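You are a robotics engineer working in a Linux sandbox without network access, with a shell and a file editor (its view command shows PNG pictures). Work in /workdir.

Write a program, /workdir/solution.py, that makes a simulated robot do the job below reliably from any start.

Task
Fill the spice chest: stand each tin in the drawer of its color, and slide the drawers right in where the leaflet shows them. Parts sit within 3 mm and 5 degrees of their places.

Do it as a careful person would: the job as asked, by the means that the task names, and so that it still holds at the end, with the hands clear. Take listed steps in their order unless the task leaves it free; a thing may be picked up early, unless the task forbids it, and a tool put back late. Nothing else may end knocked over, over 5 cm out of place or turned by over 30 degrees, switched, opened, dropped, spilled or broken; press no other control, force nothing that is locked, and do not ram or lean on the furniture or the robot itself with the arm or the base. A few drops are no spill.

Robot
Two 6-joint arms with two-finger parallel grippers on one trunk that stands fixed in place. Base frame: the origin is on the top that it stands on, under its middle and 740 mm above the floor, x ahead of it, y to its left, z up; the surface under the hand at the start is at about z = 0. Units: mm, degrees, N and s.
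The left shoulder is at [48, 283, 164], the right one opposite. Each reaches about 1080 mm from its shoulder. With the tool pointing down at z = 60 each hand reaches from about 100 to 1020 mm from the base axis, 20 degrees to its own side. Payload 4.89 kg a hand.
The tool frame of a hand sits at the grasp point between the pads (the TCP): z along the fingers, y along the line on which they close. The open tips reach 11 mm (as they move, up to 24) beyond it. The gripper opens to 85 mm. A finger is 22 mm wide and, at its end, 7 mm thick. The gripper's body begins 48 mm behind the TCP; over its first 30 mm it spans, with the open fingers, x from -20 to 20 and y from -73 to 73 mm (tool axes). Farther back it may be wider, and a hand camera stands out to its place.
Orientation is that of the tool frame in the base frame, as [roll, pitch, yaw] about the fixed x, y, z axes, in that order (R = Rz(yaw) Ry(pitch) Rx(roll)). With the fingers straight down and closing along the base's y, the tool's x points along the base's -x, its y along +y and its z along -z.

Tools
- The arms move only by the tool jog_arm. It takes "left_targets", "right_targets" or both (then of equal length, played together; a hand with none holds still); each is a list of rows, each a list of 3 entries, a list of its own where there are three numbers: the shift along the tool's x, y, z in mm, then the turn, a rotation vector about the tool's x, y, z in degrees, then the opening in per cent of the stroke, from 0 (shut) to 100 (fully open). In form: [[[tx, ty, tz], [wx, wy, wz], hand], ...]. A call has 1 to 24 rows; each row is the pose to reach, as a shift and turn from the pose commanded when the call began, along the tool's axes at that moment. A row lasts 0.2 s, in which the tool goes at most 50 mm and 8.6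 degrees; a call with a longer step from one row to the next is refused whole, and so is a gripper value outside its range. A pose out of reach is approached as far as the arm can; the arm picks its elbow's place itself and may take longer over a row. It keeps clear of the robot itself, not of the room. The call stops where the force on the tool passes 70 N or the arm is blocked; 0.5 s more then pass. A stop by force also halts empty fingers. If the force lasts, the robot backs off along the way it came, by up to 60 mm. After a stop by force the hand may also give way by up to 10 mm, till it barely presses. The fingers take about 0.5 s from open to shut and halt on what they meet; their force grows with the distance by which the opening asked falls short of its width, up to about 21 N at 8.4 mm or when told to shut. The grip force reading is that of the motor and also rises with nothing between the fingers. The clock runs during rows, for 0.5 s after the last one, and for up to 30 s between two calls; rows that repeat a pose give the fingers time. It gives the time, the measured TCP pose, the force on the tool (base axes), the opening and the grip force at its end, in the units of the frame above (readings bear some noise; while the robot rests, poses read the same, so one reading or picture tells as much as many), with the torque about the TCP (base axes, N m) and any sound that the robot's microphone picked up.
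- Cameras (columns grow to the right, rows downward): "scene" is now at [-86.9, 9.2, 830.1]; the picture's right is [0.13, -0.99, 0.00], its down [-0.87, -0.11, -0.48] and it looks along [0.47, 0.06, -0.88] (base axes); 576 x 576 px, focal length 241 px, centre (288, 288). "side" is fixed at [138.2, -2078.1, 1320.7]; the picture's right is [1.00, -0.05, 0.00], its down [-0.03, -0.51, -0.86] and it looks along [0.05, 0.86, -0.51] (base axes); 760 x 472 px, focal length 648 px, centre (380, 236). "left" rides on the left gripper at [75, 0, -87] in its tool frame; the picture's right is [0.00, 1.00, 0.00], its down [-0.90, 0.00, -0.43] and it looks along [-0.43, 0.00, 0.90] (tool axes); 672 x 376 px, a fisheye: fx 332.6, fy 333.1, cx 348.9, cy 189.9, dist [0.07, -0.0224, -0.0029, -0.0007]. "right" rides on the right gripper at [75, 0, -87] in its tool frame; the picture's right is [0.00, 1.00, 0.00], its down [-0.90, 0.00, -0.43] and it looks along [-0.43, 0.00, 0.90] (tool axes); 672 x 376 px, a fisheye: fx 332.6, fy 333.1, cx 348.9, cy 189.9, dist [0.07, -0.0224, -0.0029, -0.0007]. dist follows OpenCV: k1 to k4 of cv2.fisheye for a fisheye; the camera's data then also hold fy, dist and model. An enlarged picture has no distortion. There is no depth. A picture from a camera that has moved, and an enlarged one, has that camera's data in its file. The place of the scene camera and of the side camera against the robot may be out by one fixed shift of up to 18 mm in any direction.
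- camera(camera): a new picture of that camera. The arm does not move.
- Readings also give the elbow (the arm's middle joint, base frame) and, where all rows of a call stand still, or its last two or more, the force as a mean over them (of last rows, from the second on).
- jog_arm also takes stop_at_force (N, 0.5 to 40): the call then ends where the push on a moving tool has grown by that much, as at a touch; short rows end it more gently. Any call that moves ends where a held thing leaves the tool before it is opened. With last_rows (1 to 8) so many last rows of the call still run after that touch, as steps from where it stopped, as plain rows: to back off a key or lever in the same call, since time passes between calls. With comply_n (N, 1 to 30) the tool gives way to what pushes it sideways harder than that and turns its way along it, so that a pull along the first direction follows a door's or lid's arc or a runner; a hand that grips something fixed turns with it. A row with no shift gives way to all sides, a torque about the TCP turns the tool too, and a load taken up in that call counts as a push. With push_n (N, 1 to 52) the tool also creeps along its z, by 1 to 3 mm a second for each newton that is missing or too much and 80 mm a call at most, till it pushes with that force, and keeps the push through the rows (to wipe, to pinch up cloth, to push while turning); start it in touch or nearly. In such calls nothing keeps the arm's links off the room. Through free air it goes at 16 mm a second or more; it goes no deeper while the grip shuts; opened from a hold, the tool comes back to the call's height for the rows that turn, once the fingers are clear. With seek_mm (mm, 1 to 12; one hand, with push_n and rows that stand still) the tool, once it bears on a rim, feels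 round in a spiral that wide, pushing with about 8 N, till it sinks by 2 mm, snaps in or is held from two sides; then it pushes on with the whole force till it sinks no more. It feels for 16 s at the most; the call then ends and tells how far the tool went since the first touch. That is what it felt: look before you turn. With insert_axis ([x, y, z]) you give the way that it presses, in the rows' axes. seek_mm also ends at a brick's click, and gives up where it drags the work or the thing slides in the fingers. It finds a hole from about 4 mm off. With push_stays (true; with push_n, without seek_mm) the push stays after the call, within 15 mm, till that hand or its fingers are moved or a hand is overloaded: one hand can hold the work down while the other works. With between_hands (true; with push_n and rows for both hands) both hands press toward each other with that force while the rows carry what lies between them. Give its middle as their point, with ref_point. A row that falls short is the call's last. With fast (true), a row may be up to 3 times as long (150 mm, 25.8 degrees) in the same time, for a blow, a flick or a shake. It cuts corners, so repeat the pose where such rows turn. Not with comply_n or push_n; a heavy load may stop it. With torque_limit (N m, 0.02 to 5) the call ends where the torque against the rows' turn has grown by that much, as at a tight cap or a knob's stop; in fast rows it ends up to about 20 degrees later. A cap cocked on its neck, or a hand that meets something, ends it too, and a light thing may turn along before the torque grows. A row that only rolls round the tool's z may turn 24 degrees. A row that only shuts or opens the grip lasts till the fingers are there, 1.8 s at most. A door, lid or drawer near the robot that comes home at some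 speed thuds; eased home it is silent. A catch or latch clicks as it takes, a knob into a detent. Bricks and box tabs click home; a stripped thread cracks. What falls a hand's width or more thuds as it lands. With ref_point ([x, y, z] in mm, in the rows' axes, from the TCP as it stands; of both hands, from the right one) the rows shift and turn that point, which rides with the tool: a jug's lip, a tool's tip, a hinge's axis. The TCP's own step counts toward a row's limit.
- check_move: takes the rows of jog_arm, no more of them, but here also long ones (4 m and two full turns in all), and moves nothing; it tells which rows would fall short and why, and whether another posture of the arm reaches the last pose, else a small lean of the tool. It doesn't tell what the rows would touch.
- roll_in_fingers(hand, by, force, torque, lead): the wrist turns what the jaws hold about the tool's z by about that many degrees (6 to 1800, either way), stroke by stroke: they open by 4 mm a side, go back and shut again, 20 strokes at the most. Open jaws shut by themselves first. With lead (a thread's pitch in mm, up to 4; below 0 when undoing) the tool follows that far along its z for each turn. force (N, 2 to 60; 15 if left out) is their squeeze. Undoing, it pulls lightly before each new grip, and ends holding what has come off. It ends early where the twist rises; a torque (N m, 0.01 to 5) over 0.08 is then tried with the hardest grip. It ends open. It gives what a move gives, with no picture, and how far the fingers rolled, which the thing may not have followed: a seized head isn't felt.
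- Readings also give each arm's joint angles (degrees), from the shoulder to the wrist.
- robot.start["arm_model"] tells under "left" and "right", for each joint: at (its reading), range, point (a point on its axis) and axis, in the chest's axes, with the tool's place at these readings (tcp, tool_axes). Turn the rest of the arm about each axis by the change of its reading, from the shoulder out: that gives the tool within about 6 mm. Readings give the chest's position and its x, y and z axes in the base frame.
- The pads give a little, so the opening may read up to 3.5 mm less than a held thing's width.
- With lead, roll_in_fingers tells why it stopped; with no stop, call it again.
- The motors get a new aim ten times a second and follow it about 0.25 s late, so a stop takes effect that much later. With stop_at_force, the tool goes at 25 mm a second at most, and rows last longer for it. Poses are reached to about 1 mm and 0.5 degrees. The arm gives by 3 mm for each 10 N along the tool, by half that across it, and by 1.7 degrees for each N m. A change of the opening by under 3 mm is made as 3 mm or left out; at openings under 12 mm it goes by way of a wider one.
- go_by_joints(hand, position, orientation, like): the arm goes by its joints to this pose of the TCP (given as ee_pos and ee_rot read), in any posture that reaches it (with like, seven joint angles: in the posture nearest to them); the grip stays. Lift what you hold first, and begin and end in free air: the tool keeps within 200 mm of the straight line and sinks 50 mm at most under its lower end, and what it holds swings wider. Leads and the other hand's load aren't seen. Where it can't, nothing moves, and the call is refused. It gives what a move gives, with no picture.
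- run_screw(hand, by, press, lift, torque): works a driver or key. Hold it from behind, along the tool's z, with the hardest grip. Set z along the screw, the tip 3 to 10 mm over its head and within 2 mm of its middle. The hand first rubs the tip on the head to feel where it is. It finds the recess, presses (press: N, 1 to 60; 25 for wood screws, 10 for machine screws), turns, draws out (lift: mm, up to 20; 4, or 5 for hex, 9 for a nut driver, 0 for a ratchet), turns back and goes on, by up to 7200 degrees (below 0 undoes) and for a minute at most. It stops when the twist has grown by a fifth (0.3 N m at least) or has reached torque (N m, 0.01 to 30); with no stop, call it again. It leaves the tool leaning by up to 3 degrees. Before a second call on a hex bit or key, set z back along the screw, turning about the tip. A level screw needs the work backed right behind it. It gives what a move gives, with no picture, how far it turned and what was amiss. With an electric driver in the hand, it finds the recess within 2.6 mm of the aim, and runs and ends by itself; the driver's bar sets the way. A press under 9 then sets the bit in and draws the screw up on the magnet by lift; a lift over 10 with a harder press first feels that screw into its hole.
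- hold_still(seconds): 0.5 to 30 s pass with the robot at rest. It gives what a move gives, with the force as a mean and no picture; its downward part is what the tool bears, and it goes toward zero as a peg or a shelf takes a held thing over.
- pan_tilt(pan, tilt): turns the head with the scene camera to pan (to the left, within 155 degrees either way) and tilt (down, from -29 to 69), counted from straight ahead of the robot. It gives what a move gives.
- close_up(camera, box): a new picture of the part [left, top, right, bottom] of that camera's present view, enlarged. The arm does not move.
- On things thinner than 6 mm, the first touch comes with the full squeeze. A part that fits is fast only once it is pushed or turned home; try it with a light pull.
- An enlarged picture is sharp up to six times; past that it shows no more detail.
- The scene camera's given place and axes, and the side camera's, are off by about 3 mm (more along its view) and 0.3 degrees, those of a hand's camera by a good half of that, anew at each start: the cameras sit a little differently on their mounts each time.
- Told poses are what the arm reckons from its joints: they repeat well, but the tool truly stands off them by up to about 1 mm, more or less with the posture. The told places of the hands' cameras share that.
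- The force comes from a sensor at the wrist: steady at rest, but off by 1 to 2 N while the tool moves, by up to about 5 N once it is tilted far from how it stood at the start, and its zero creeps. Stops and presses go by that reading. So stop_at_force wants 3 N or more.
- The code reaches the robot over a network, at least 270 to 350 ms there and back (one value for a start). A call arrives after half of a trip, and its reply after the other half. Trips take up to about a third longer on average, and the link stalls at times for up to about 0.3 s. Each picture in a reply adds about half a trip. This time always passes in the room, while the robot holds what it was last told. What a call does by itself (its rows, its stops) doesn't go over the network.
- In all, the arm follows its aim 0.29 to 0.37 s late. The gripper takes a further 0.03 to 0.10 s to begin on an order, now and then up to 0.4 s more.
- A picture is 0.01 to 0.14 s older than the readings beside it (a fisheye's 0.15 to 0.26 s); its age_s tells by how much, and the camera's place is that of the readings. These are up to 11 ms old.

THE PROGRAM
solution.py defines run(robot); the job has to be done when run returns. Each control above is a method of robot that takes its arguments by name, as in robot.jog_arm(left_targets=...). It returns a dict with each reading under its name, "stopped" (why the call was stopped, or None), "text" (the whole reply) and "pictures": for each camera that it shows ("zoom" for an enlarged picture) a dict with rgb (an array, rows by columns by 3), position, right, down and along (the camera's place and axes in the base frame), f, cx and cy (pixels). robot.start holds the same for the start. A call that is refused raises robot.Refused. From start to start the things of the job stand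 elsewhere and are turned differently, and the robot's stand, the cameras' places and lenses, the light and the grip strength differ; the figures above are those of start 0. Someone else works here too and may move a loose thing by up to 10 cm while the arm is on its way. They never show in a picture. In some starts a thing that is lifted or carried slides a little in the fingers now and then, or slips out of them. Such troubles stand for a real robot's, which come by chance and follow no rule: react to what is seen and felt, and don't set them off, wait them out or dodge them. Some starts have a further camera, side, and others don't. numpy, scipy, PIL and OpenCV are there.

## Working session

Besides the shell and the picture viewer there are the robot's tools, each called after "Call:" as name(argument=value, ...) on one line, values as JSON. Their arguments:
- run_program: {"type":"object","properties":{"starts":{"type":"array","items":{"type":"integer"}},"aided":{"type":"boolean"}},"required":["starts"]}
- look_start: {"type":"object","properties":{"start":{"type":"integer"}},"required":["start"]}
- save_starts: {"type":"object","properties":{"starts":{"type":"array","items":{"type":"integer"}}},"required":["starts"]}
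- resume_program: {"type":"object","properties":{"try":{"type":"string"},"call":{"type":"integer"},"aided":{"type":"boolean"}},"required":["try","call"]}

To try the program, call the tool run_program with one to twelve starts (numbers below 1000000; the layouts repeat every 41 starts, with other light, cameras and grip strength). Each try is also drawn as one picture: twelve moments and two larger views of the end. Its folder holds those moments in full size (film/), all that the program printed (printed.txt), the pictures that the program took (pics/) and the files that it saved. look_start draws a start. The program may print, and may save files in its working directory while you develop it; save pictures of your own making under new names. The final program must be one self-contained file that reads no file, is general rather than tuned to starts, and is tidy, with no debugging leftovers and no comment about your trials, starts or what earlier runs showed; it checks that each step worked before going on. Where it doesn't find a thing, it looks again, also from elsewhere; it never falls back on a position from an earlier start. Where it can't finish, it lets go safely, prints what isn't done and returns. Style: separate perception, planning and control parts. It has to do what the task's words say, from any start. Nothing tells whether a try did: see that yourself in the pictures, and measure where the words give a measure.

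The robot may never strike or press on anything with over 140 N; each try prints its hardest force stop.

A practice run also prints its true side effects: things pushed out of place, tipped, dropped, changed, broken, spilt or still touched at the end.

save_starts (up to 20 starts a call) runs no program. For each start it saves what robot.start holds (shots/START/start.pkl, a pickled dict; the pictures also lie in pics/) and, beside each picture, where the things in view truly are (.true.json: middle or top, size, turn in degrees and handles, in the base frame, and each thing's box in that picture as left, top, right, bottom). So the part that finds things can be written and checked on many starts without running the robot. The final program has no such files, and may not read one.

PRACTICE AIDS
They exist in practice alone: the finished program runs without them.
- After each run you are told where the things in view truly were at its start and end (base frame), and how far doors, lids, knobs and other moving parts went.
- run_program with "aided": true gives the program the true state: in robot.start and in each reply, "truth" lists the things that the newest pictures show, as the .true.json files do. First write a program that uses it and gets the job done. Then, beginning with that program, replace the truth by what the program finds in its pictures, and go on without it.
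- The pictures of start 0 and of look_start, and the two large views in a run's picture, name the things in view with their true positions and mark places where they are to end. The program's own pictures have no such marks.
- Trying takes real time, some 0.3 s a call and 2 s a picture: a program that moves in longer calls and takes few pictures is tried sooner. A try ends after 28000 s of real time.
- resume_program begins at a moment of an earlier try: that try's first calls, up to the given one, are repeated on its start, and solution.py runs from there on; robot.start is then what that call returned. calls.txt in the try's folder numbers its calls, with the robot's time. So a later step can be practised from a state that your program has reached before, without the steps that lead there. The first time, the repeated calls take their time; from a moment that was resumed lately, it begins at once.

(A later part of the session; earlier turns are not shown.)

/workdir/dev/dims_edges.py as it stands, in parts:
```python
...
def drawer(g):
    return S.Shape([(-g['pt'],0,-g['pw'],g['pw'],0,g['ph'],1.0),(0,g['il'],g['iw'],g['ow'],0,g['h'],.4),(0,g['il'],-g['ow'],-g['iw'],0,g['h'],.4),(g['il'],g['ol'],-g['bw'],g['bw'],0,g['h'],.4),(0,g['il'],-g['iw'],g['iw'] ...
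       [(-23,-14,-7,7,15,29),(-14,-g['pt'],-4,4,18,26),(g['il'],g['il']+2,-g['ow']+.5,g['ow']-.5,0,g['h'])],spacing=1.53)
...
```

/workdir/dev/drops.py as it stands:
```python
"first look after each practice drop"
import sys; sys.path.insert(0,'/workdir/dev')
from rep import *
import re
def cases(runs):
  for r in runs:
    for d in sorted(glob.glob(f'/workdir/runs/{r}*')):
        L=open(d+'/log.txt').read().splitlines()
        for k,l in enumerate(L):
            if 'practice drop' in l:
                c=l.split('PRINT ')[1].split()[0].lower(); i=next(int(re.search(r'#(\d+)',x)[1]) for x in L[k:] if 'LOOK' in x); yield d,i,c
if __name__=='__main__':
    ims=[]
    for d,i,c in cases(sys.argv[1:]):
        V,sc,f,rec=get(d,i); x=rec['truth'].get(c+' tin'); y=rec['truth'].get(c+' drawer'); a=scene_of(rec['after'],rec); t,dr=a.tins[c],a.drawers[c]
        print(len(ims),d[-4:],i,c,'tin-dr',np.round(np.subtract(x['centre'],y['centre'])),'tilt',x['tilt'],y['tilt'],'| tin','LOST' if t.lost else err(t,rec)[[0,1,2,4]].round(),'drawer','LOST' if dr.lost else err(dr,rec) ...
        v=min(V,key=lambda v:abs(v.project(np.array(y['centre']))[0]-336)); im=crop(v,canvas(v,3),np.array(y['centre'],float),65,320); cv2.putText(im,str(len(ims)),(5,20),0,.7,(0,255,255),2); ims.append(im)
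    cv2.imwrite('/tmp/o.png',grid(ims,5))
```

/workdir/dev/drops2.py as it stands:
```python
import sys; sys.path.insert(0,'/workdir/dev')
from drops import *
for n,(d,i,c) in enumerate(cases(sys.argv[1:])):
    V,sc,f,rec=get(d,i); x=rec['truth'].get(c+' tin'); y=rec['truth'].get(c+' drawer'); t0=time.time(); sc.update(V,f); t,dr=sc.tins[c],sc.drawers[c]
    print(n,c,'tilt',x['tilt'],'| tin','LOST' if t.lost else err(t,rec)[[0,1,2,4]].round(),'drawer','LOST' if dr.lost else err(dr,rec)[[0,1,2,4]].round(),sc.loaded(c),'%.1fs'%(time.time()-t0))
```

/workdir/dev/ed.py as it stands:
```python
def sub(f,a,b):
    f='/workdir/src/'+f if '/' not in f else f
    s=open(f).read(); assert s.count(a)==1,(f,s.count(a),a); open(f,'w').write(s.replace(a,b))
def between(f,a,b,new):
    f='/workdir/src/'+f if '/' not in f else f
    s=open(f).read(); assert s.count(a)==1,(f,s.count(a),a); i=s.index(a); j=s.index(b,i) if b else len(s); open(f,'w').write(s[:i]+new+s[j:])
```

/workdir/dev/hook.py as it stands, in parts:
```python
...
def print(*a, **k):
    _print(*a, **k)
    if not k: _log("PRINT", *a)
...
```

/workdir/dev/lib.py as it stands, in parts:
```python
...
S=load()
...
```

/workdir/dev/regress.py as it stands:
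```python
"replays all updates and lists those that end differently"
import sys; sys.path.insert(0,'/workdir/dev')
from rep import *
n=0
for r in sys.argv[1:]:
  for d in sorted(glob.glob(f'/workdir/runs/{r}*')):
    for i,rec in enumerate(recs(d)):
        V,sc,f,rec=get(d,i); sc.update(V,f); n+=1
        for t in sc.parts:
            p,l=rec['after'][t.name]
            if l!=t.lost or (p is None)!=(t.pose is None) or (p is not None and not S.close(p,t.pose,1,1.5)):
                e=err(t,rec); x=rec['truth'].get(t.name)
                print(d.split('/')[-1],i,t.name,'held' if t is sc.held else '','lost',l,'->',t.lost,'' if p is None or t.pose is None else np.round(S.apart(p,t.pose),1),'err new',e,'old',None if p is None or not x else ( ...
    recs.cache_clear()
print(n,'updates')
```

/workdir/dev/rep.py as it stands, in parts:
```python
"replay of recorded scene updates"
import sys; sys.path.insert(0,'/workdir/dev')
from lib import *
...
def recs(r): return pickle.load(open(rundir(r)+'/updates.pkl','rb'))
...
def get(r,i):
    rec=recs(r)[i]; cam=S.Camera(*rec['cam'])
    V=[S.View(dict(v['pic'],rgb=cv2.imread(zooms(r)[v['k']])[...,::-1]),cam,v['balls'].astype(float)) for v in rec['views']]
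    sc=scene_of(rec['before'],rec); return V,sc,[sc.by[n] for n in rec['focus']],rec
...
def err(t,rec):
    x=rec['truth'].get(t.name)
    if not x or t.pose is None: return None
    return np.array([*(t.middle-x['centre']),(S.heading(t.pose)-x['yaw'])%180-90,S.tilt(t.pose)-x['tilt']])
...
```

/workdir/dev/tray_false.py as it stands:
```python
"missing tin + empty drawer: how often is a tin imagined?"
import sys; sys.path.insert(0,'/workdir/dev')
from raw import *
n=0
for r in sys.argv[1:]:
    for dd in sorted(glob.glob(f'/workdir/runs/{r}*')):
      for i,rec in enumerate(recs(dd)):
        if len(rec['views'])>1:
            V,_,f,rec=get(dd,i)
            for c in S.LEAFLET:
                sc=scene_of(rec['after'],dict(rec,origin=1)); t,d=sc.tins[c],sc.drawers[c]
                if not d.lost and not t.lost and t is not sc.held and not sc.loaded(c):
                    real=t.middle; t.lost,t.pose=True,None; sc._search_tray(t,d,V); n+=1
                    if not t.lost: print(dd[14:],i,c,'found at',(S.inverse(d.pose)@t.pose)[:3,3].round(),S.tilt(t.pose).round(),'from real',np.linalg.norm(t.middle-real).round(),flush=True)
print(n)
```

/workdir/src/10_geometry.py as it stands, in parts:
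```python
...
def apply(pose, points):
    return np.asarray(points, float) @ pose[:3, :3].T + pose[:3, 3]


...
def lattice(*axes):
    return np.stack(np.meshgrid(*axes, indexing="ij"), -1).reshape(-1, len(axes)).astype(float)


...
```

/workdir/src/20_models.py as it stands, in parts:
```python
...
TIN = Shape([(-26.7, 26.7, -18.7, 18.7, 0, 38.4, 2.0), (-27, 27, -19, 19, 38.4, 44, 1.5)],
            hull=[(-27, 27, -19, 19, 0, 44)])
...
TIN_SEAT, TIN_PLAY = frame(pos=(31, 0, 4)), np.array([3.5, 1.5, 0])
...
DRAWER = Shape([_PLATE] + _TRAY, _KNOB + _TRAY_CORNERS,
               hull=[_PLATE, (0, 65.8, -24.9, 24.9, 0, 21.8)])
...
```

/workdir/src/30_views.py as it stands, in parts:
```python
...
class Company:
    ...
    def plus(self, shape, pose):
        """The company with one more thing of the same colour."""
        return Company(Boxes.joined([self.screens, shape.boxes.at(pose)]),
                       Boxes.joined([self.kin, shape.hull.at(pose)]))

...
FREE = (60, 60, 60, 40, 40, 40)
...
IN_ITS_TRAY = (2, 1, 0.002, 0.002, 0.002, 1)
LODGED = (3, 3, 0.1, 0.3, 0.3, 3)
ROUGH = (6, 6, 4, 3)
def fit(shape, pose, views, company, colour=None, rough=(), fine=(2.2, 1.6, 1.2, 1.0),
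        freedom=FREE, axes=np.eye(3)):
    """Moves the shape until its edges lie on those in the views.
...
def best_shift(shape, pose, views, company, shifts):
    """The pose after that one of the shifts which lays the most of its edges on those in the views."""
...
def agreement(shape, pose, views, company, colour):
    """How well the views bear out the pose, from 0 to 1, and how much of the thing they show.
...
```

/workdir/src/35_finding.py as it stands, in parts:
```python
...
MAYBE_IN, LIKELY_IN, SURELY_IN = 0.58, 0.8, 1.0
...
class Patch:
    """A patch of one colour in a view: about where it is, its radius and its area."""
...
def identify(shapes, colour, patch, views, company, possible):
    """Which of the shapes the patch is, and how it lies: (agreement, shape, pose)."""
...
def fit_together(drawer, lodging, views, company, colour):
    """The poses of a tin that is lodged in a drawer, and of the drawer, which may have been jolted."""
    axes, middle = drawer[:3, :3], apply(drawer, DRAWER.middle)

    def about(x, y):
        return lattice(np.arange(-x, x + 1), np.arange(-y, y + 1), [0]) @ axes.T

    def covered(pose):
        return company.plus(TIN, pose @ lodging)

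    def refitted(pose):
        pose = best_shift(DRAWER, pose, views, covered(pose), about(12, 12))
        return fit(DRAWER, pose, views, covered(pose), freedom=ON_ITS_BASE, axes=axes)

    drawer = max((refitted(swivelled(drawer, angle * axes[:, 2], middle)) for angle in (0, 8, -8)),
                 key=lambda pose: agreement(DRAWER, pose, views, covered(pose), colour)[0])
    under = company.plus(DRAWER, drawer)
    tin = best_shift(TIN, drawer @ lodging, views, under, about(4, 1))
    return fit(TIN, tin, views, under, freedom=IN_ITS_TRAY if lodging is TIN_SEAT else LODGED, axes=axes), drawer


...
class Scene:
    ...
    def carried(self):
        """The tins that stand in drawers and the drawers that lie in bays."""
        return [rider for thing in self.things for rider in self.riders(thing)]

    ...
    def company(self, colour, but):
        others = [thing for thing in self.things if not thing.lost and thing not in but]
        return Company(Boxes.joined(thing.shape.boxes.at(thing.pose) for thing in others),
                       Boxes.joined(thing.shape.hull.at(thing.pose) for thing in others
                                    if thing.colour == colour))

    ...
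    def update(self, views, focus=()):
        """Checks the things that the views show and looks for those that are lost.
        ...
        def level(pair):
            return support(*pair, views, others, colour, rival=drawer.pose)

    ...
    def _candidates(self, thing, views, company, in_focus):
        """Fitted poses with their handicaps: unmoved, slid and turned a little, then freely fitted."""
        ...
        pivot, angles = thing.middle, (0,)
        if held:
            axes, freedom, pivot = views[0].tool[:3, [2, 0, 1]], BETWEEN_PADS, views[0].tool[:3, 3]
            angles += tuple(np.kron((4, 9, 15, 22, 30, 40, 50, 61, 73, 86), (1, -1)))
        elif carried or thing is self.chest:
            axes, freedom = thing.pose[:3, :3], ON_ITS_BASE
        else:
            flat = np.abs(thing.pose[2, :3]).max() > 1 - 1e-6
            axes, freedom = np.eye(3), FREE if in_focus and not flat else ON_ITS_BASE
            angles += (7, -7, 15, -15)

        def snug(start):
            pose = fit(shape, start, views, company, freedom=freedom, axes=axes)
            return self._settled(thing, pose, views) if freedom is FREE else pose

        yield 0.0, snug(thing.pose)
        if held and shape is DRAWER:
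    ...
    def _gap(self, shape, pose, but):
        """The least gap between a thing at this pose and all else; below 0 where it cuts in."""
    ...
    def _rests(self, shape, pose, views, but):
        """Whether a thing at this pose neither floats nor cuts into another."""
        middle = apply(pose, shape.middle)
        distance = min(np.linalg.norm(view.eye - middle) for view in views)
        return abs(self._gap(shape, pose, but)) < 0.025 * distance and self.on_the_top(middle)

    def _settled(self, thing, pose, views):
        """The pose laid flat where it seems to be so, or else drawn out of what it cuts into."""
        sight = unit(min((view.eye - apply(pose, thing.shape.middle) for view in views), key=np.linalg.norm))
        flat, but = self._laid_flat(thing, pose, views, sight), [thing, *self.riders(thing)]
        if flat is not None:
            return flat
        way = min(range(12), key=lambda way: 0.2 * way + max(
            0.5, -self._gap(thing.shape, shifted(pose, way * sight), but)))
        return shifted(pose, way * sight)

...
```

```bash
cd /workdir && python3 dev/drops.py 026; grep -n "No way" -B22 -A14 runs/026_start6029/log.txt | cut -c1-210
```

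```text
0 6021 8 red tin-dr [ 4. -4. -3.] tilt 0 0 | tin [-0. -1. -0.  0.] drawer [-0. -0. -1.  0.]
1 6021 26 yellow tin-dr [19. -6. 15.] tilt 0 0 | tin [  1.  -2. -18.   0.] drawer [-0.  0. -1.  0.]
2 6021 50 blue tin-dr [16. -7. 15.] tilt 0 0 | tin [-3.  0.  3.  8.] drawer [-0. -1. -1.  0.]
3 6021 74 green tin-dr [16. -1.  6.] tilt 26 0 | tin [-1. -1. -1. -3.] drawer [-0.  0. -1.  0.]
4 6021 93 cream tin-dr [0. 9. 2.] tilt 54 0 | tin [-0.  0. -0.  0.] drawer [ 0. -0. -1.  0.]
5 6024 8 red tin-dr [13. -9. 11.] tilt 48 0 | tin [ 0. -0. -1. -1.] drawer [-0. -0. -0.  0.]
6 6024 35 yellow tin-dr [8. 1. 2.] tilt 55 0 | tin [-3. -1. -0. -1.] drawer [-1. -1. -1.  0.]
7 6024 57 blue tin-dr [13.  2.  5.] tilt 23 0 | tin [-1.  0.  0.  0.] drawer [-1. -0. -1.  0.]
8 6024 71 green tin-dr [13.  0.  5.] tilt 24 0 | tin [-2. -0.  1. -1.] drawer [-1. -0. -0.  0.]
9 6024 91 cream tin-dr [ 6. -1.  2.] tilt 55 0 | tin [-1.  0.  0. -1.] drawer [-1. -1. -0.  0.]
10 6029 8 red tin-dr [12. -3.  5.] tilt 23 0 | tin [-1.  1.  1.  0.] drawer [-1. -1. -0.  0.]
11 6029 24 yellow tin-dr [ -5. -10.   2.] tilt 55 0 | tin [-1. -1. -0. -1.] drawer [-2.  0. -1.  0.]
12 6029 48 blue tin-dr [ 8. -1.  2.] tilt 54 0 | tin [-2.  0. -0. -0.] drawer [-1.  1. -1.  0.]
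13 6029 80 green tin-dr [13.  0.  5.] tilt 24 0 | tin [-1. -0.  1. -1.] drawer [-1. -0. -0.  0.]
14 6029 94 cream tin-dr [13. -3.  5.] tilt 24 0 | tin [-1.  1.  1. -1.] drawer [-1. -0. -0.  0.]
15 6030 9 red tin-dr [16. -2.  6.] tilt 26 0 | tin [ 2. -1. -0. -3.] drawer [ 1. -0. -0.  0.]
16 6030 32 yellow tin-dr [-5. -7.  2.] tilt 55 0 | tin [ 1. -1. -0. -1.] drawer [ 1. -0. -1.  0.]
17 6030 54 blue tin-dr [ 8. -2. -3.] tilt 0 0 | tin [ 3. -2. -0.  0.] drawer [ 1. -0. -1.  0.]
18 6030 85 green tin-dr [ 0. -6. -3.] tilt 0 0 | tin [ 0. -1.  0.  0.] drawer [ 1. -0. -0.  0.]
19 6030 103 cream tin-dr [ 0.  6. -3.] tilt 0 0 | tin [-0.  1.  0.  0.] drawer [ 1.  1. -0.  0.]
368-[263|614] MOVE green drawer left -> [89.0, 140.0, 0.0] w49.8 c0 lean 0
369-[264|631]    jog l 2 [451.7, -99.0, 123.7] err [0.0, 0.2, -0.3] 0.1 op 67.9 F [-0.4, 0.7, -0.6]  
370-[265|637]    jog l 24 [153.4, 44.6, 102.2] err [0.6, 0.4, 0.1] 0.2 op 67.9 F [-0.7, -0.6, 0.9]  
371-[266|637] LOOK #54 0.1s held=None
372-[266|637]       green drawer  q0.88 [171.0, 44.0, 39.0] d [-0.4, 0.4, -0.1] 0.8 err [-0.4, 0.0, -0.2] yaw 2.0 tilt 16.7/17
373-[267|639]    jog l 2 [155.6, 44.2, 92.8] err [-0.3, -0.4, 0.2] 0.2 op 67.9 F [-0.4, 0.3, 0.6]  
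374-[268|643]    jog l 17 [173.5, 45.1, 34.6] err [0.4, 0.2, -0.6] 0.2 op 67.9 F [-0.3, 0.5, 1.2] {'stop_at_force': 6} 
375-[269|645]    jog l 2 [173.4, 45.1, 34.7] err [-0.1, 0.0, 0.1] 0.5 op 49.9 F [-0.1, 0.1, 1.2]  
376-[270|648]    jog l 6 [173.2, 45.5, 111.4] err [0.1, 0.6, 0.2] 0.2 op 49.9 F [-0.1, 0.2, 0.1]  
377-[271|650]    jog l 7 [111.8, 139.0, 99.7] err [-0.1, -1.1, -0.0] 0.3 op 49.9 F [0.2, -0.2, 0.2]  
378-[272|650] LOOK #55 1.6s held=green drawer
379-[272|650]       green drawer  q0.86 [110.0, 140.0, 104.0] d [0.3, -0.1, -0.7] 0.1 err [-1.0, 0.6, -0.2] yaw 0.2 tilt 0.2/1
380-[273|654]    jog l 3 [111.4, 140.8, 81.3] err [-0.1, 0.6, -0.2] 0.4 op 49.9 F [0.0, -0.2, 0.5]  
381-[274|657]    jog l 11 [111.8, 140.2, 36.7] err [0.3, 0.0, 0.2] 0.4 op 49.9 F [-0.2, 0.3, 0.2] {'stop_at_force': 6} 
382-[275|657] LOOK #56 1.5s held=green drawer
383-[275|657]       green drawer  q0.84 [110.0, 140.0, 40.0] d [-0.0, -0.0, -0.2] 0.0 err [-1.1, 0.4, -0.6] yaw -0.3 tilt 0.3/1
384-[276|660]    jog l 1 [111.7, 140.4, 36.6] err [0.2, 0.2, -0.1] 0.3 op 49.9 F [-0.1, 0.2, 0.4]  
385-[277|663]    jog l 9 [111.0, 139.8, 24.4] err [-0.5, -0.4, 3.7] 0.2 op 49.9 F [-0.7, 0.6, 0.1] {'stop_at_force': 4} STOP stopped in row 8 (left hand): the force on the tool changed by as much as was asked; 
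386-[278|664]    jog l 2 [111.0, 139.8, 24.4] err [0.0, 0.0, 0.0] 0.0 op 67.7 F [-0.5, 0.4, 0.3]  
387-[279|666]    jog l 5 [110.4, 140.4, 94.7] err [0.0, 0.7, 0.3] 0.0 op 67.7 F [-0.1, 0.3, 0.2]  
388-[280|666] LOOK #57 1.1s held=None
389-[280|666]       green drawer  q0.87 [109.0, 140.0, 29.0] d [-0.4, 0.3, 0.3] 0.2 err [-0.9, 0.0, -0.5] yaw -0.0 tilt 0.0/0
390:[280|666] PRINT No way was found to go on with the blue drawer.
391-[281|695]    jog l 2 [110.5, 140.3, 94.5] err [0.1, -0.1, -0.2] 0.0 op 85.2 F [-0.1, 0.3, 0.2]  
392-[282|701]    jog l 24 [211.3, 292.2, 339.9] err [1.1, -0.5, -0.4] 0.3 op 85.2 F [0.1, -0.6, -0.1]  
393-[283|702]    jog l 2 [215.6, 300.5, 351.9] err [0.6, 0.5, -0.1] 0.3 op 85.2 F [-0.1, 0.4, -0.1]  
394-[285|705]    jog l 6 [214.7, 139.5, 351.3] err [-0.3, -0.5, -0.7] 0.1 op 85.2 F [0.2, 0.3, -0.2]  
395-[287|708]    jog l 6 [215.9, -19.9, 351.7] err [0.9, 0.1, -0.3] 0.1 op 85.2 F [0.0, 1.0, 0.5]  
396-[289|711]    jog l 7 [215.0, -210.2, 352.1] err [0.0, -0.2, 0.1] 0.1 op 85.2 F [0.0, 0.3, 0.7]  
397-[290|711] LOOK #58 13.6s held=None
398-[290|711]       blue tin  q0.63 [257.0, -64.0, 46.0] d [-8.2, 4.7, 17.6] 8.7 err [-0.8, 1.7, 1.3] yaw 0.8 tilt 57.6/54
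399-[291|727]    jog l 6 [268.9, -108.5, 259.5] err [-0.1, 0.8, -0.5] 0.0 op 85.2 F [0.1, 0.5, -0.5]  
400-[293|730]    jog l 4 [269.1, -19.5, 260.2] err [0.1, -0.2, 0.2] 0.1 op 85.2 F [-0.4, -0.3, 0.5]  
401-[294|730] LOOK #59 0.7s held=None
402-[295|733]    jog l 4 [277.0, -110.4, 259.4] err [-0.2, -1.1, -0.6] 0.1 op 85.2 F [0.4, 1.1, 0.2]  
403-[297|735]    jog l 4 [277.6, -18.3, 259.8] err [0.4, 1.0, -0.2] 0.1 op 85.2 F [-0.1, -0.4, 0.3]  
404-[298|735] LOOK #60 0.7s held=None
```

View /tmp/o.png

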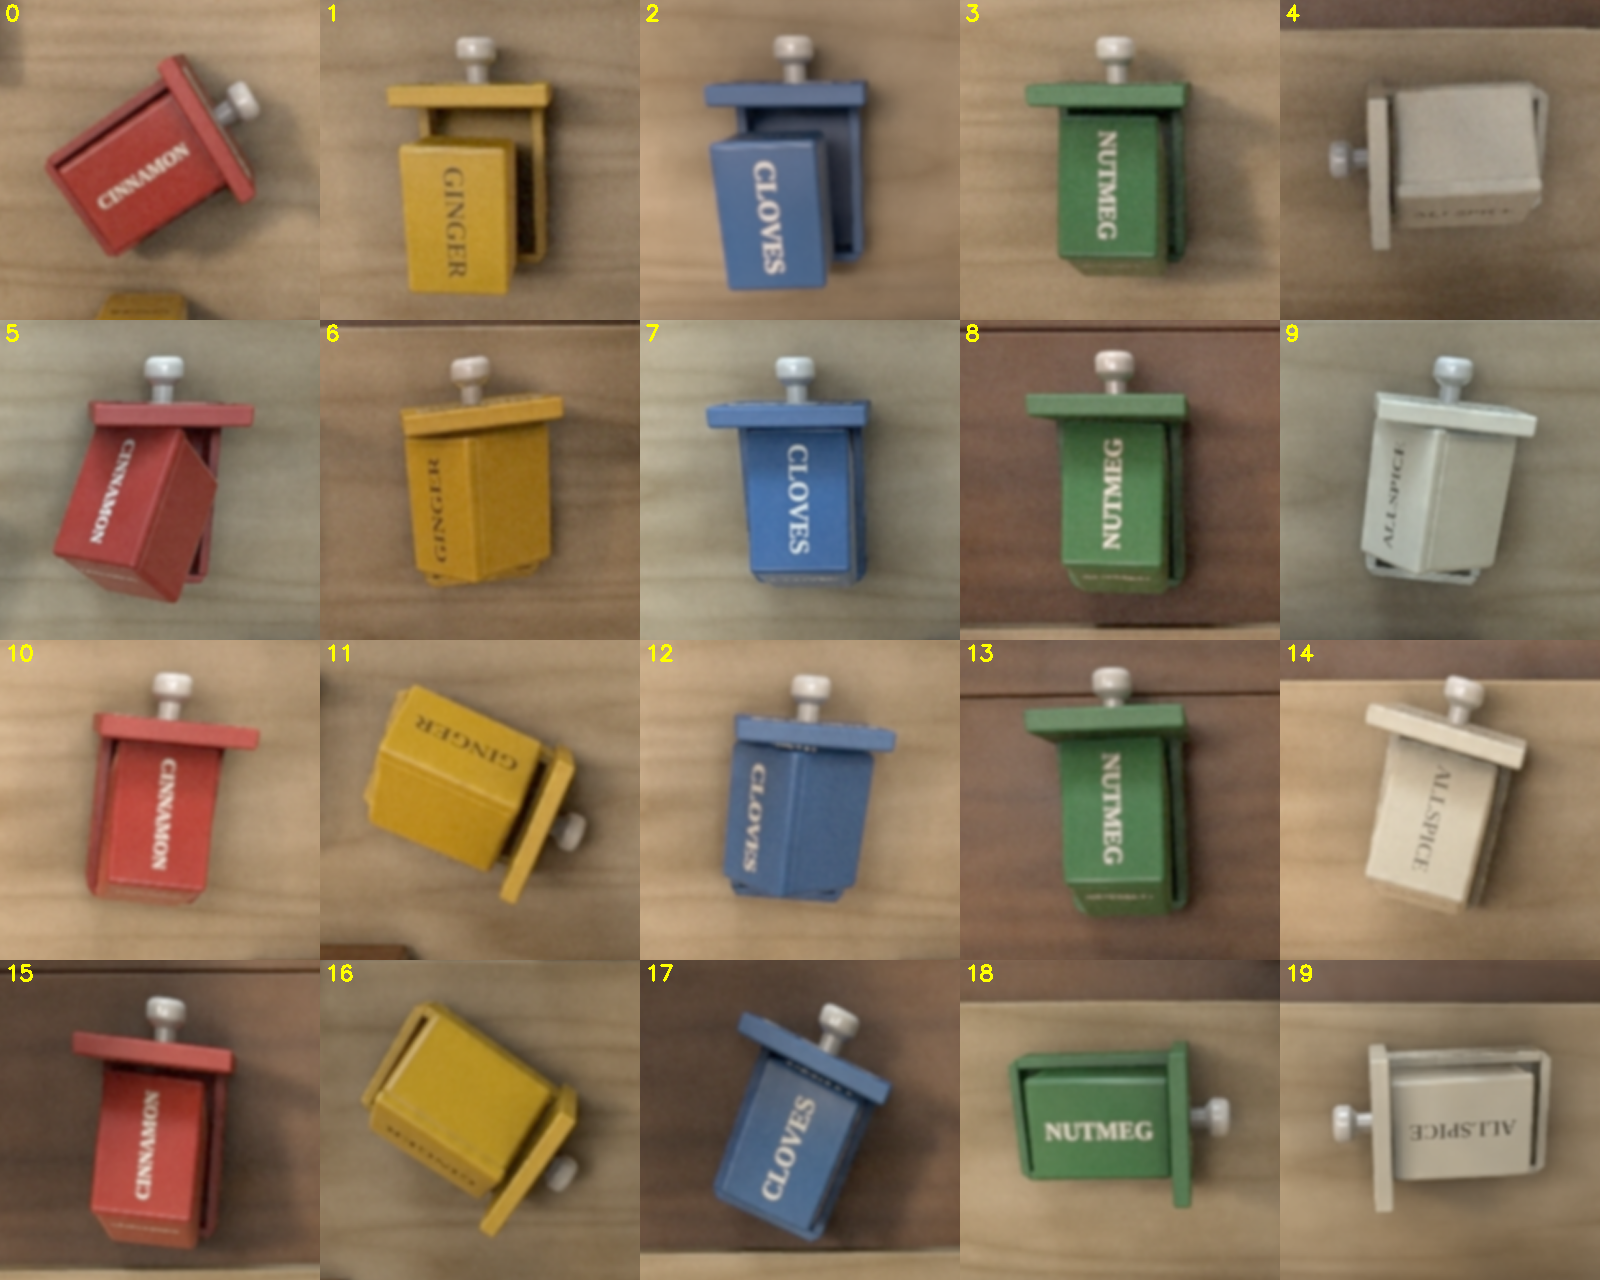

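```bash
cd /workdir && grep -n "LOOK #48" -A32 runs/026_start6029/log.txt | grep -v jog | cut -c1-170; grep -h "MOVE\|PRINT" runs/026_start6024/log.txt | cut -c1-120 | head -70
```

```text
338:[243|545] LOOK #48 0.9s held=None
339-[243|545]       blue drawer  q1.00 [249.0, -64.0, 42.0] d [-1.8, -6.0, -0.0] 3.5 err [-1.0, 0.7, -0.5] yaw 1.1 tilt 0.0/0
340-[243|545]       blue tin  q0.74 [256.0, -66.0, 45.0] d [-5.4, -11.7, -0.0] 177.0 err [-2.0, 0.5, -0.0] yaw 0.7 tilt 54.0/54
341-[243|545] MOVE blue tin left -> [270.0, 31.0, 23.0] w56.5 c40 lean 21
344-[246|561] LOOK #49 1.4s held=None
345-[246|561]       blue tin  q0.77 [265.0, -69.0, 29.0] d [9.4, -3.5, -16.4] 11.5 err [7.4, -3.0, -16.4] yaw 3.4 tilt 61.7/54
346-[246|561] MOVE cream tin left -> [451.0, -99.0, 14.0] w38.0 c0 lean 0
349-[249|586] LOOK #50 0.3s held=None
350-[249|586]       cream tin  q0.81 [389.0, -79.0, 36.0] d [0.5, 0.1, -0.0] 0.3 err [-0.3, 0.6, -0.0] yaw -0.3 tilt 0.0/0
356-[255|598] LOOK #51 0.7s held=cream tin
357-[255|598]       cream tin  q0.81 [450.0, -100.0, 111.0] d [-0.0, 0.0, -1.1] 0.7 err [-0.7, 0.4, -1.3] yaw -0.1 tilt 0.6/0
360-[258|605] LOOK #52 0.9s held=cream tin
361-[258|605]       cream tin  q0.82 [450.0, -99.0, 49.0] d [0.0, 0.0, -0.0] 0.2 err [0.1, 0.7, -1.3] yaw -0.2 tilt 0.3/1
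366-[263|614] LOOK #53 0.7s held=None
367-[263|614]       cream tin  q0.87 [450.0, -99.0, 36.0] d [-0.3, 0.5, 0.7] 0.2 err [0.1, 1.1, 0.0] yaw -0.7 tilt 0.0/0
368-[263|614] MOVE green drawer left -> [89.0, 140.0, 0.0] w49.8 c0 lean 0
[11|22] MOVE red drawer right -> [229.0, -9.0, 14.0] w6.8 c12 lean 0
[28|66] MOVE red tin right -> red drawer w38.0 c1 lean 15
[44|104] PRINT Red tin: practice drop.
[49|110] MOVE red tin right -> red drawer w38.0 c9 lean 30
[68|154] MOVE red drawer right -> chest w49.8 c0 lean 0
[93|203] MOVE push red drawer right
[101|223] MOVE green drawer right -> [109.0, 150.0, 0.0] w49.8 c0 lean 0
[118|258] MOVE yellow drawer right -> [229.0, 350.0, 14.0] w49.8 c0 lean 0
[126|281] PRINT Yellow drawer: the yellow drawer slipped out of the fingers.
[132|292] MOVE yellow drawer right -> [229.0, 350.0, 14.0] w49.8 c0 lean 0
[141|318] PRINT Yellow drawer: the yellow drawer slipped out of the fingers.
[147|328] MOVE yellow drawer left -> [229.0, 350.0, 14.0] w49.8 c5 lean 15
[168|379] MOVE yellow tin left -> yellow drawer w38.0 c1 lean 15
[188|431] PRINT Yellow tin: practice drop.
[194|442] MOVE yellow tin left -> [251.0, 141.0, 23.0] w56.5 c40 lean 26
[211|481] MOVE yellow tin left -> yellow drawer w38.0 c1 lean 15
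[228|515] MOVE yellow drawer right -> chest w49.8 c0 lean 0
[251|561] MOVE push yellow drawer right
[260|582] MOVE blue drawer right -> [229.0, -10.0, 14.0] w6.8 c12 lean 0
[279|628] MOVE blue tin right -> blue drawer w38.0 c1 lean 0
[295|663] PRINT Blue tin: practice drop.
[300|669] MOVE blue tin right -> blue drawer w38.0 c1 lean 15
[317|704] MOVE blue drawer right -> chest w49.8 c0 lean 0
[340|746] MOVE push blue drawer right
[349|768] MOVE green tin left -> green drawer w38.0 c1 lean 15
[369|826] PRINT Green tin: practice drop.
[375|836] MOVE green tin left -> green drawer w38.0 c1 lean 15
[388|864] PRINT Green tin: the green tin cannot go where it was meant to.
[388|864] MOVE green tin left -> [251.0, 130.0, 14.0] w38.0 c0.0 lean 39
[398|881] MOVE green tin right -> green drawer w38.0 c1 lean 0
[416|922] MOVE green drawer right -> chest w49.8 c0 lean 0
[439|965] MOVE push green drawer right
[447|985] MOVE cream tin right -> cream drawer w38.0 c1 lean 0
[463|1021] PRINT Cream tin: practice drop.
[469|1032] MOVE cream tin right -> [251.0, 141.0, 23.0] w56.5 c40 lean 21
[493|1089] MOVE cream tin right -> cream drawer w38.0 c1 lean 0
[510|1127] MOVE cream tin right -> cream drawer w38.0 c1 lean 0
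[526|1157] MOVE cream drawer right -> chest w49.8 c0 lean 0
[549|1199] MOVE push cream drawer right
[561|1226] PRINT All five drawers are filled and in.
```

```bash
cd /workdir && cat > /tmp/e.py <<'EOF'
import sys; sys.path.insert(0,'/workdir/dev')
from ed import *
sub('35_finding.py','min(range(12), key','min(range(30), key')
EOF
python3 /tmp/e.py; cat > /tmp/g.py <<'EOF'
import sys; sys.path.insert(0,'/workdir/dev')
from rep import *
for r,i,c in (('026_start6029',49,'blue'),('025_start6029',50,'blue')):
    V,sc,f,rec=get(r,i); t=sc.tins[c]; print('before',err(t,rec))
    comp=sc.company(c,[t])
    for h,p in sc._candidates(t,V,comp,True):
        keep=t.pose; t.pose=p; e=err(t,rec); t.pose=keep
        print('  %.3f q %.2f gap %.1f'%(h,S.agreement(S.TIN,p,V,comp,c)[0],sc._gap(S.TIN,p,[t])),e)
    sc.update(V,f); print('after',err(t,rec))
EOF
python3 /tmp/g.py
```

```text
before [-2.04  0.5  -0.    0.72 -0.05]
  0.000 q 0.67 gap 0.2 [-1.99  4.49  6.04  2.01  8.26]
  0.028 q 0.51 gap -0.5 [0.36 3.28 2.54 2.44 2.87]
  0.050 q 0.51 gap -0.5 [0.36 3.28 2.54 2.44 2.87]
  0.045 q 0.67 gap 0.5 [-1.86  3.86  4.86  2.58  7.34]
  0.068 q 0.67 gap 0.5 [-1.86  3.86  4.86  2.58  7.34]
  0.045 q 0.62 gap -1.7 [2.43 2.01 2.46 4.78 0.29]
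  0.068 q 0.62 gap -1.7 [2.43 2.01 2.46 4.78 0.29]
  0.065 q 0.58 gap -0.8 [0.08 1.22 1.81 9.72 6.37]
  0.088 q 0.58 gap -0.8 [0.08 1.22 1.81 9.72 6.37]
  0.065 q 0.54 gap -3.7 [-6.3  10.33 14.28 -9.27  8.07]
  0.088 q 0.55 gap -4.4 [-7.39 14.02 17.9  -9.71  4.95]
  0.080 q 0.54 gap -0.6 [1.45 4.97 3.23 3.36 7.67]
after [-2.04  0.5  -0.    0.72 -0.05]
before [-0.89 -0.17  0.05  0.2   0.  ]
  0.000 q 0.71 gap 0.0 [0.11 1.11 0.05 0.1  0.  ]
  0.028 q 0.71 gap 0.0 [0.12 1.13 0.05 0.03 0.  ]
  0.050 q 0.71 gap 0.0 [0.12 1.13 0.05 0.03 0.  ]
  0.045 q 0.71 gap 0.0 [0.13 1.1  0.05 0.23 0.  ]
  0.068 q 0.71 gap 0.0 [0.13 1.1  0.05 0.23 0.  ]
  0.045 q 0.72 gap 0.0 [ 0.14  1.14  0.05 -0.11  0.  ]
  0.068 q 0.72 gap 0.0 [ 0.14  1.14  0.05 -0.11  0.  ]
  0.065 q 0.51 gap 0.0 [0.56 2.18 0.05 6.02 0.  ]
  0.088 q 0.46 gap 0.0 [-0.68  3.75  0.05  9.86  0.  ]
  0.065 q 0.54 gap 0.0 [ 0.42  2.88  0.05 -6.14  0.  ]
  0.088 q 0.47 gap 0.0 [  0.76   5.37   0.05 -12.06   0.  ]
  0.080 q 0.62 gap 0.1 [1.3  1.8  3.21 1.22 6.31]
after [-0.89 -0.17  0.05  0.2   0.  ]
```

```bash
cd /workdir && cat > /tmp/g.py <<'EOF'
import sys; sys.path.insert(0,'/workdir/dev')
from rep import *
rows=[]
for r in sys.argv[1:]:
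  for d in sorted(glob.glob(f'/workdir/runs/{r}*')):
    for i,rec in enumerate(recs(d)):
        for n in rec['focus']:
            if n is None or n==rec['held'] or n=='chest': continue
            p,l=rec['before'][n]
            if p is None or l or np.abs(p[2,:3]).max()>1-1e-6 or n not in rec['truth'] or rec['truth'][n]['tilt'] in (0,90): continue
            V,sc,f,rec=get(d,i); t=sc.by[n]
            if t in sc.carried(): continue
            comp=sc.company(t.colour,[t]); out=[]
            a=sc._settled(t,S.fit(t.shape,p,V,comp),V)
            b=S.fit(t.shape,S.best_shift(t.shape,p,V,comp,S.lattice(np.arange(-3,4),np.arange(-3,4),[0])),V,comp,freedom=(3,3,.3,.5,.5,3))
            for q in (p,a,b):
                t.pose=q; e=err(t,rec); out+= [S.agreement(t.shape,q,V,comp,t.colour)[0],np.linalg.norm(e[:3]),abs(e[4])]
            V,sc,f,rec=get(d,i); sc.update(V,f); e=err(sc.by[n],rec); out+=[np.linalg.norm(e[:3]),abs(e[4])]
            rows.append(out)
            if max(out[4],out[7],out[9])>3: print(d[-13:],i,n,rec['truth'][n]['tilt'],np.round(out,2),flush=True)
    recs.cache_clear()
rows=np.array(rows); print(len(rows),'mean',rows.mean(0).round(2),'max',rows.max(0).round(1))
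EOF
python3 /tmp/g.py 026 > /tmp/a.txt & python3 /tmp/g.py 023; wait; cat /tmp/a.txt
```

```text
18 mean [0.62 1.25 0.55 0.89 1.17 0.56 0.9  1.11 0.46 1.02 0.28] max [0.8 2.1 2.2 1.  2.8 4.1 1.  2.1 1.9 2.2 0.8]
026_start6024 9 red tin 48 [0.74 1.29 0.88 0.91 3.19 0.39 0.91 1.44 0.6  3.19 0.39]
026_start6024 58 blue tin 23 [0.92 1.31 0.02 0.97 3.23 4.9  0.96 0.9  0.   3.23 4.9 ]
026_start6029 9 red tin 23 [ 0.79  1.34  0.04  0.95  7.81 16.77  0.91  2.4   0.04  7.81 16.77]
026_start6029 10 red tin 23 [ 0.79  7.81 16.77  0.96  3.92  6.16  0.82  8.27 16.88  3.92  6.16]
026_start6029 11 red tin 23 [0.93 3.92 6.16 0.94 2.92 4.95 0.94 3.79 6.15 2.92 4.95]
026_start6029 81 green tin 24 [0.75 0.95 0.98 0.9  4.23 0.73 0.86 2.76 0.98 4.23 0.73]
026_start6029 95 cream tin 24 [0.83 1.45 0.96 0.82 4.31 8.12 0.88 2.07 0.97 4.31 8.12]
026_start6029 96 cream tin 24 [0.82 4.31 8.12 0.78 3.85 6.42 0.85 4.25 8.12 3.85 6.42]
026_start6030 10 red tin 26 [ 0.66  1.89  2.93  0.75  9.16 21.99  0.77  0.8   2.91  2.96  7.29]
27 mean [0.73 1.73 2.06 0.87 2.69 3.18 0.86 1.7  2.01 2.46 2.63] max [ 0.9  7.8 16.8  1.   9.2 22.   1.   8.3 16.9  7.8 16.8]
```

```bash
cd /workdir && cat > /tmp/e.py <<'EOF'
import sys; sys.path.insert(0,'/workdir/dev')
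from ed import *
sub('30_views.py','LODGED = (3, 3, 0.1, 0.3, 0.3, 3)','PROPPED = (3, 3, 0.3, 0.5, 0.5, 3)')
sub('35_finding.py','else LODGED','else PROPPED')
sub('35_finding.py','FREE if in_focus and not flat','PROPPED if in_focus and not flat')
sub('35_finding.py','if freedom is FREE else','if freedom is PROPPED else')
EOF
python3 /tmp/e.py; ./build.sh final; (python3 /tmp/g.py 026; python3 dev/drops2.py 025 026; timeout 300 python3 dev/regress.py 023_start600) > /tmp/a.txt & timeout 570 python3 dev/regress.py 023_start601 023_start602 | cut -c1-150; wait; cut -c1-150 /tmp/a.txt
```

```text
2409 solution.py
023_start6012 9 blue tin  lost False -> False [3. 0.] err new [-1.82 -1.09  0.24  0.04  1.22] old [-0.5  0.3 -2.1]
023_start6015 5 red tin  lost False -> False [3.1 2. ] err new [ 1.06 -0.09 -0.    0.15  0.  ] old [ 1.7  1.1 -3. ]
023_start6016 5 red tin  lost False -> False [2.  2.1] err new [ 1.2   0.73 -0.03 -0.17  0.  ] old [ 0.8  0.8 -1.6]
023_start6017 0 red drawer  lost False -> False [2. 0.] err new [ 1.21  0.19  0.45  1.92 -0.07] old [ 1.1  0.3 -1.5]
023_start6017 0 green tin  lost False -> False [1.1 0.3] err new [0.98 0.23 1.01 1.65 1.26] old [ 1.   0.1 -0. ]
023_start6018 37 green drawer  lost False -> False [1.5 0.3] err new [-0.51  0.52 -0.42  0.24 -0.02] old [-0.2  0.7  0.9]
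023_start6018 45 green tin  lost False -> False [1.5 2.1] err new [ 0.42  1.59 -0.03 -1.42  0.  ] old [ 0.4  1.5 -1.3]
023_start6019 1 red tin  lost False -> False [2.5 2.2] err new [ 0.39 -0.26  0.02 -0.76  0.  ] old [ 1.4  0.5 -2.5]
023_start6020 27 blue tin  lost False -> False [6.2 5.6] err new [ 0.46  0.28  0.05 -0.19  0.  ] old [ 4.5 -1.2 -2.4]
681 updates
026_start6024 9 red tin 48 [0.74 1.29 0.88 0.91 3.19 0.39 0.91 1.44 0.6  2.65 0.6 ]
026_start6024 58 blue tin 23 [0.92 1.31 0.02 0.97 3.23 4.9  0.96 0.9  0.   0.9  0.  ]
026_start6029 9 red tin 23 [ 0.79  1.34  0.04  0.95  7.81 16.77  0.91  2.4   0.04  2.34  0.04]
026_start6029 10 red tin 23 [ 0.79  7.81 16.77  0.96  3.92  6.16  0.82  8.27 16.88  8.27 16.88]
026_start6029 11 red tin 23 [0.93 3.92 6.16 0.94 2.92 4.95 0.94 3.79 6.15 3.83 6.15]
026_start6029 81 green tin 24 [0.75 0.95 0.98 0.9  4.23 0.73 0.86 2.76 0.98 2.73 0.96]
026_start6029 95 cream tin 24 [0.83 1.45 0.96 0.82 4.31 8.12 0.88 2.07 0.97 2.07 0.97]
026_start6029 96 cream tin 24 [0.82 4.31 8.12 0.78 3.85 6.42 0.85 4.25 8.12 4.21 8.12]
026_start6030 10 red tin 26 [ 0.66  1.89  2.93  0.75  9.16 21.99  0.77  0.8   2.91  2.9   7.31]
27 mean [0.73 1.73 2.06 0.87 2.69 3.18 0.86 1.7  2.01 1.96 2.11] max [ 0.9  7.8 16.8  1.   9.2 22.   1.   8.3 16.9  8.3 16.9]
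0 red tilt 0 | tin [-0. -1.  0.  0.] drawer [-0. -0. -0.  0.] True 1.6s
1 yellow tilt 55 | tin [-1. -1. -0. -1.] drawer [-0. -1. -0.  0.] False 0.9s
2 blue tilt 55 | tin [-0. -0. -0. -1.] drawer [-0. -1. -1.  0.] False 8.7s
3 green tilt 0 | tin [-1. -0. -0.  0.] drawer [ 0. -0. -1.  0.] True 1.1s
4 cream tilt 0 | tin [-1.  0.  0.  0.] drawer [ 0. -1. -0.  0.] True 0.8s
5 red tilt 0 | tin [-0.  0. -0.  0.] drawer [-1. -0. -1.  0.] True 0.9s
6 yellow tilt 51 | tin [-1.  0. -0.  3.] drawer [-0. -0. -1.  0.] False 0.9s
7 blue tilt 23 | tin [-1.  0.  1.  0.] drawer [-1. -0. -0.  0.] False 1.1s
8 green tilt 53 | tin [-0. -0. -0.  1.] drawer [-1. -1. -0.  0.] False 1.3s
9 cream tilt 55 | tin [-2.  0. -0. -1.] drawer [-0.  0. -1.  0.] False 1.5s
10 red tilt 0 | tin [-1.  1. -0.  0.] drawer [-1.  1. -1.  0.] True 3.0s
11 yellow tilt 0 | tin [-1. -1. -0.  0.] drawer [-1.  0. -1.  0.] True 2.7s
12 blue tilt 26 | tin [-1.  0. -0. -3.] drawer [-1.  0. -0.  0.] False 1.0s
13 green tilt 55 | tin [-1. -1. -0. -1.] drawer [-2.  0. -1.  0.] False 1.2s
14 cream tilt 53 | tin [-1.  0.  0.  1.] drawer [-1.  1. -0.  0.] False 0.8s
15 red tilt 54 | tin [ 2. -1.  0. -0.] drawer [ 1. -1. -0.  0.] False 1.0s
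16 yellow tilt 0 | tin [ 5. -3.  4. 18.] drawer [ 1.  0. -1.  0.] False 1.8s
17 blue tilt 0 | tin [-0.  0.  0.  0.] drawer [ 0.  1. -0.  0.] True 1.3s
18 green tilt 23 | tin [1. 1. 0. 0.] drawer [ 0.  1. -1.  0.] False 5.9s
19 cream tilt 0 | tin [ 1. -0. -0.  0.] drawer [ 1. -0. -1.  0.] True 0.8s
20 red tilt 0 | tin [-0. -1. -0.  0.] drawer [-0. -0. -1.  0.] True 0.8s
21 yellow tilt 0 | tin [  1.  -2. -18.   0.] drawer [-0.  0. -1.  0.] False 2.2s
22 blue tilt 0 | tin [-3.  0.  3.  8.] drawer [-0. -1. -1.  0.] False 2.8s
23 green tilt 26 | tin [-1. -1. -1. -3.] drawer [-0.  0. -1.  0.] False 1.1s
24 cream tilt 54 | tin [-0.  0. -0.  0.] drawer [ 0. -0. -1.  0.] False 2.3s
25 red tilt 48 | tin [ 0. -0. -1. -1.] drawer [-0. -0. -0.  0.] False 1.8s
26 yellow tilt 55 | tin [-2. -1. -0. -1.] drawer [-1. -1. -1.  0.] False 0.9s
27 blue tilt 23 | tin [-1.  0.  0.  0.] drawer [-1. -0. -1.  0.] False 2.7s
28 green tilt 24 | tin [-2. -0.  0. -1.] drawer [-1. -0. -0.  0.] False 1.1s
29 cream tilt 55 | tin [-1.  0.  0. -1.] drawer [-1. -1. -0.  0.] False 0.7s
30 red tilt 23 | tin [-1.  1.  0.  0.] drawer [-1. -1. -0.  0.] False 1.0s
31 yellow tilt 55 | tin [-1. -1. -0. -1.] drawer [-2.  0. -1.  0.] False 2.8s
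32 blue tilt 54 | tin [-2.  0. -0. -0.] drawer [-1.  1. -1.  0.] False 1.0s
33 green tilt 24 | tin [-1.  0.  1. -1.] drawer [-1. -0. -0.  0.] False 1.1s
34 cream tilt 24 | tin [-1.  1.  0. -1.] drawer [-1. -0. -0.  0.] False 1.0s
35 red tilt 26 | tin [ 1. -1. -0. -3.] drawer [ 1. -0. -0.  0.] False 1.0s
36 yellow tilt 55 | tin [ 1. -1. -0. -1.] drawer [ 1. -0. -1.  0.] False 0.9s
37 blue tilt 0 | tin [ 3. -2. -0.  0.] drawer [ 1. -0. -1.  0.] True 1.0s
38 green tilt 0 | tin [ 0. -1.  0.  0.] drawer [ 1. -0. -0.  0.] True 1.3s
39 cream tilt 0 | tin [-0.  1.  0.  0.] drawer [ 1.  1. -0.  0.] True 5.0s
023_start6000 1 red tin  lost False -> False [2.7 2.1] err new [ 0.35 -0.04 -0.   -0.73  0.  ] old [ 1.3  0.8 -2.6]
023_start6004 7 cream tin  lost False -> False [3. 0.] err new [-0.98 -0.46  0.83  0.21  2.99] old [ 1.5 -0.3 -0.9]
023_start6004 25 green tin  lost False -> False [3. 0.] err new [-0.63 -1.11  0.09 -0.18  1.25] old [ 0.3  0.5 -2.2]
228 updates
```

```bash
cd /workdir && cat > /tmp/g2.py <<'EOF'
import sys; sys.path.insert(0,'/workdir/dev')
from drops import *
for k in (1,2):
  d,i,c=list(cases(['026']))[k]
  V,sc,f,rec=get(d,i); t,dr=sc.tins[c],sc.drawers[c]
  if k==1:
   for name in ('_search_tray','_follow','_account_for'):
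    def mk(name,old):
        def w(self,*a):
            r=old(self,*a)
            if getattr(a[0],'colour',c)==c: print(name,getattr(a[0],'name',''),r,t.lost,err(t,rec),dr.lost,None if t.pose is None else round(sc._gap(S.TIN,t.pose,[t]),1))
            return r
        return w
    setattr(S.Scene,name,mk(name,getattr(S.Scene,name)))
  sc.update(V,f)
EOF
python3 /tmp/g2.py; grep -A40 "LOOK #26" runs/026_start6021/log.txt | grep -v jog | cut -c1-150
```

```text
_search_tray yellow tin None False [ -8.63   3.95 -18.12   2.03   0.05] False -0.5
_follow yellow drawer 1.0 False [ -8.63   3.95 -18.12   2.03   0.05] False -0.5
_follow yellow tin 0.6470554375728521 False [  1.23  -1.88 -18.1    0.79   0.05] False -6.9
_account_for  None True [  1.23  -1.88 -18.1    0.79   0.05] False -6.9
_account_for  None True [  1.23  -1.88 -18.1    0.79   0.05] False -6.9
_search_tray blue tin None False [-2.61  0.1   3.49  1.36  8.35] False -0.8
_follow blue drawer 0.807961141991287 False [-2.61  0.1   3.49  1.36  8.35] False -0.8
_follow blue tin 0.7435714474150884 False [-2.61  0.1   3.49  1.36  8.35] False -0.8
_account_for  None False [-2.61  0.1   3.49  1.36  8.35] False -0.8
_account_for  None False [-2.61  0.1   3.49  1.36  8.35] False -0.8
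[135|288] LOOK #26 2.6s held=None
[135|288]       yellow tin  q0.65 [270.0, 242.0, 40.0] d [2.0, -1.1, -5.1] 1.5 err [1.2, -1.9, -18.1] yaw 0.8 tilt 0.1/0
[135|288] MOVE yellow tin right -> yellow drawer w38.0 c1 lean 0
[138|294] LOOK #27 0.8s held=None
[138|294]       yellow tin  q0.61 [271.0, 243.0, 40.0] d [0.7, 0.8, 0.0] 4.0 err [1.9, -1.1, -18.1] yaw -3.2 tilt 0.1/0
[144|307] LOOK #28 1.2s held=yellow tin
[144|307]       yellow drawer  q0.87 [250.0, 250.0, 42.0] d [0.0, -0.6, 0.0] 0.4 err [-0.2, -0.4, -0.6] yaw -0.1 tilt 0.1/0
[144|307]       yellow tin  q0.94 [293.0, 250.0, 148.0] d [-1.7, -0.1, 16.8] 0.9 err [0.3, 0.4, -2.3] yaw -0.5 tilt 1.1/1
[144|307] PRINT Yellow tin: the yellow tin cannot go where it was meant to.
[144|307] MOVE yellow tin right -> [251.0, 69.0, 14.0] w38.0 c0.0 lean 1
[146|312] LOOK #29 0.1s held=yellow tin
[146|312]       yellow tin  q0.93 [250.0, 70.0, 113.0] d [0.1, -0.1, 0.3] 0.1 err [0.3, -0.4, -1.0] yaw -0.9 tilt 0.3/1
[149|317] LOOK #30 0.1s held=yellow tin
[149|317]       yellow tin  q0.91 [250.0, 70.0, 47.0] d [-0.2, 0.1, 0.1] 0.0 err [0.0, -0.3, -0.6] yaw -0.9 tilt 0.2/1
[154|325] LOOK #31 0.4s held=None
[154|325]       yellow tin  q0.86 [251.0, 70.0, 36.0] d [-0.1, 0.4, 0.3] 1.1 err [-0.2, -0.1, 0.0] yaw 0.1 tilt 0.0/0
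[154|325] MOVE yellow tin left -> yellow drawer w38.0 c1 lean 0
[157|334] LOOK #32 1.3s held=None
[160|340] LOOK #33 0.3s held=None
[160|340]       yellow tin  q0.88 [251.0, 70.0, 36.0] d [0.6, -0.2, 0.0] 0.4 err [0.4, -0.3, 0.0] yaw -0.3 tilt 0.0/0
```

```bash
cd /workdir && cat > /tmp/e.py <<'EOF'
import sys; sys.path.insert(0,'/workdir/dev')
from ed import *
between('35_finding.py','''        if level(pair) < LIKELY_IN:''','''        tin.pose, drawer.pose, tin.lost = *pair''','''        if level(pair) < SURELY_IN:
            spot = apply(drawer.pose @ TIN_SEAT, TIN.middle)
            patch = min((Patch(view, spot, TIN.size, 1.0) for view in views), key=Patch.rank)
            on_top = identify([TIN], colour, patch, views, others.plus(DRAWER, drawer.pose),
                              lambda shape, pose: self._rests(shape, pose, views, but=[tin]))[2]
            if on_top is not None and level((on_top, drawer.pose)) > SURELY_IN:
                pair = on_top, drawer.pose
        if level(pair) < LIKELY_IN:
            return
''')
EOF
python3 /tmp/e.py; ./build.sh final; python3 dev/drops2.py 025 026 | awk '{print}' | grep -n "" | sed -n '3p;11p;17p;22p;23p;38p' > /tmp/a.txt & timeout 570 python3 dev/tray_false.py 020 022 023 | cut -c1-150; wait; cut -c1-150 /tmp/a.txt
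```

```text
2411 solution.py
169
3:2 blue tilt 55 | tin [-0. -0. -0. -1.] drawer [-0. -1. -1.  0.] False 8.6s
11:10 red tilt 0 | tin [-1.  1. -0.  0.] drawer [-1.  1. -1.  0.] True 4.1s
17:16 yellow tilt 0 | tin [ 5. -3.  4. 18.] drawer [ 1.  0. -1.  0.] False 1.8s
22:21 yellow tilt 0 | tin [-0.  0. -2.  1.] drawer [-0.  0. -1.  0.] False 2.3s
23:22 blue tilt 0 | tin [-3.  0.  3.  8.] drawer [-0. -1. -1.  0.] False 2.8s
38:37 blue tilt 0 | tin [ 3. -2. -0.  0.] drawer [ 1. -0. -1.  0.] True 1.4s
```

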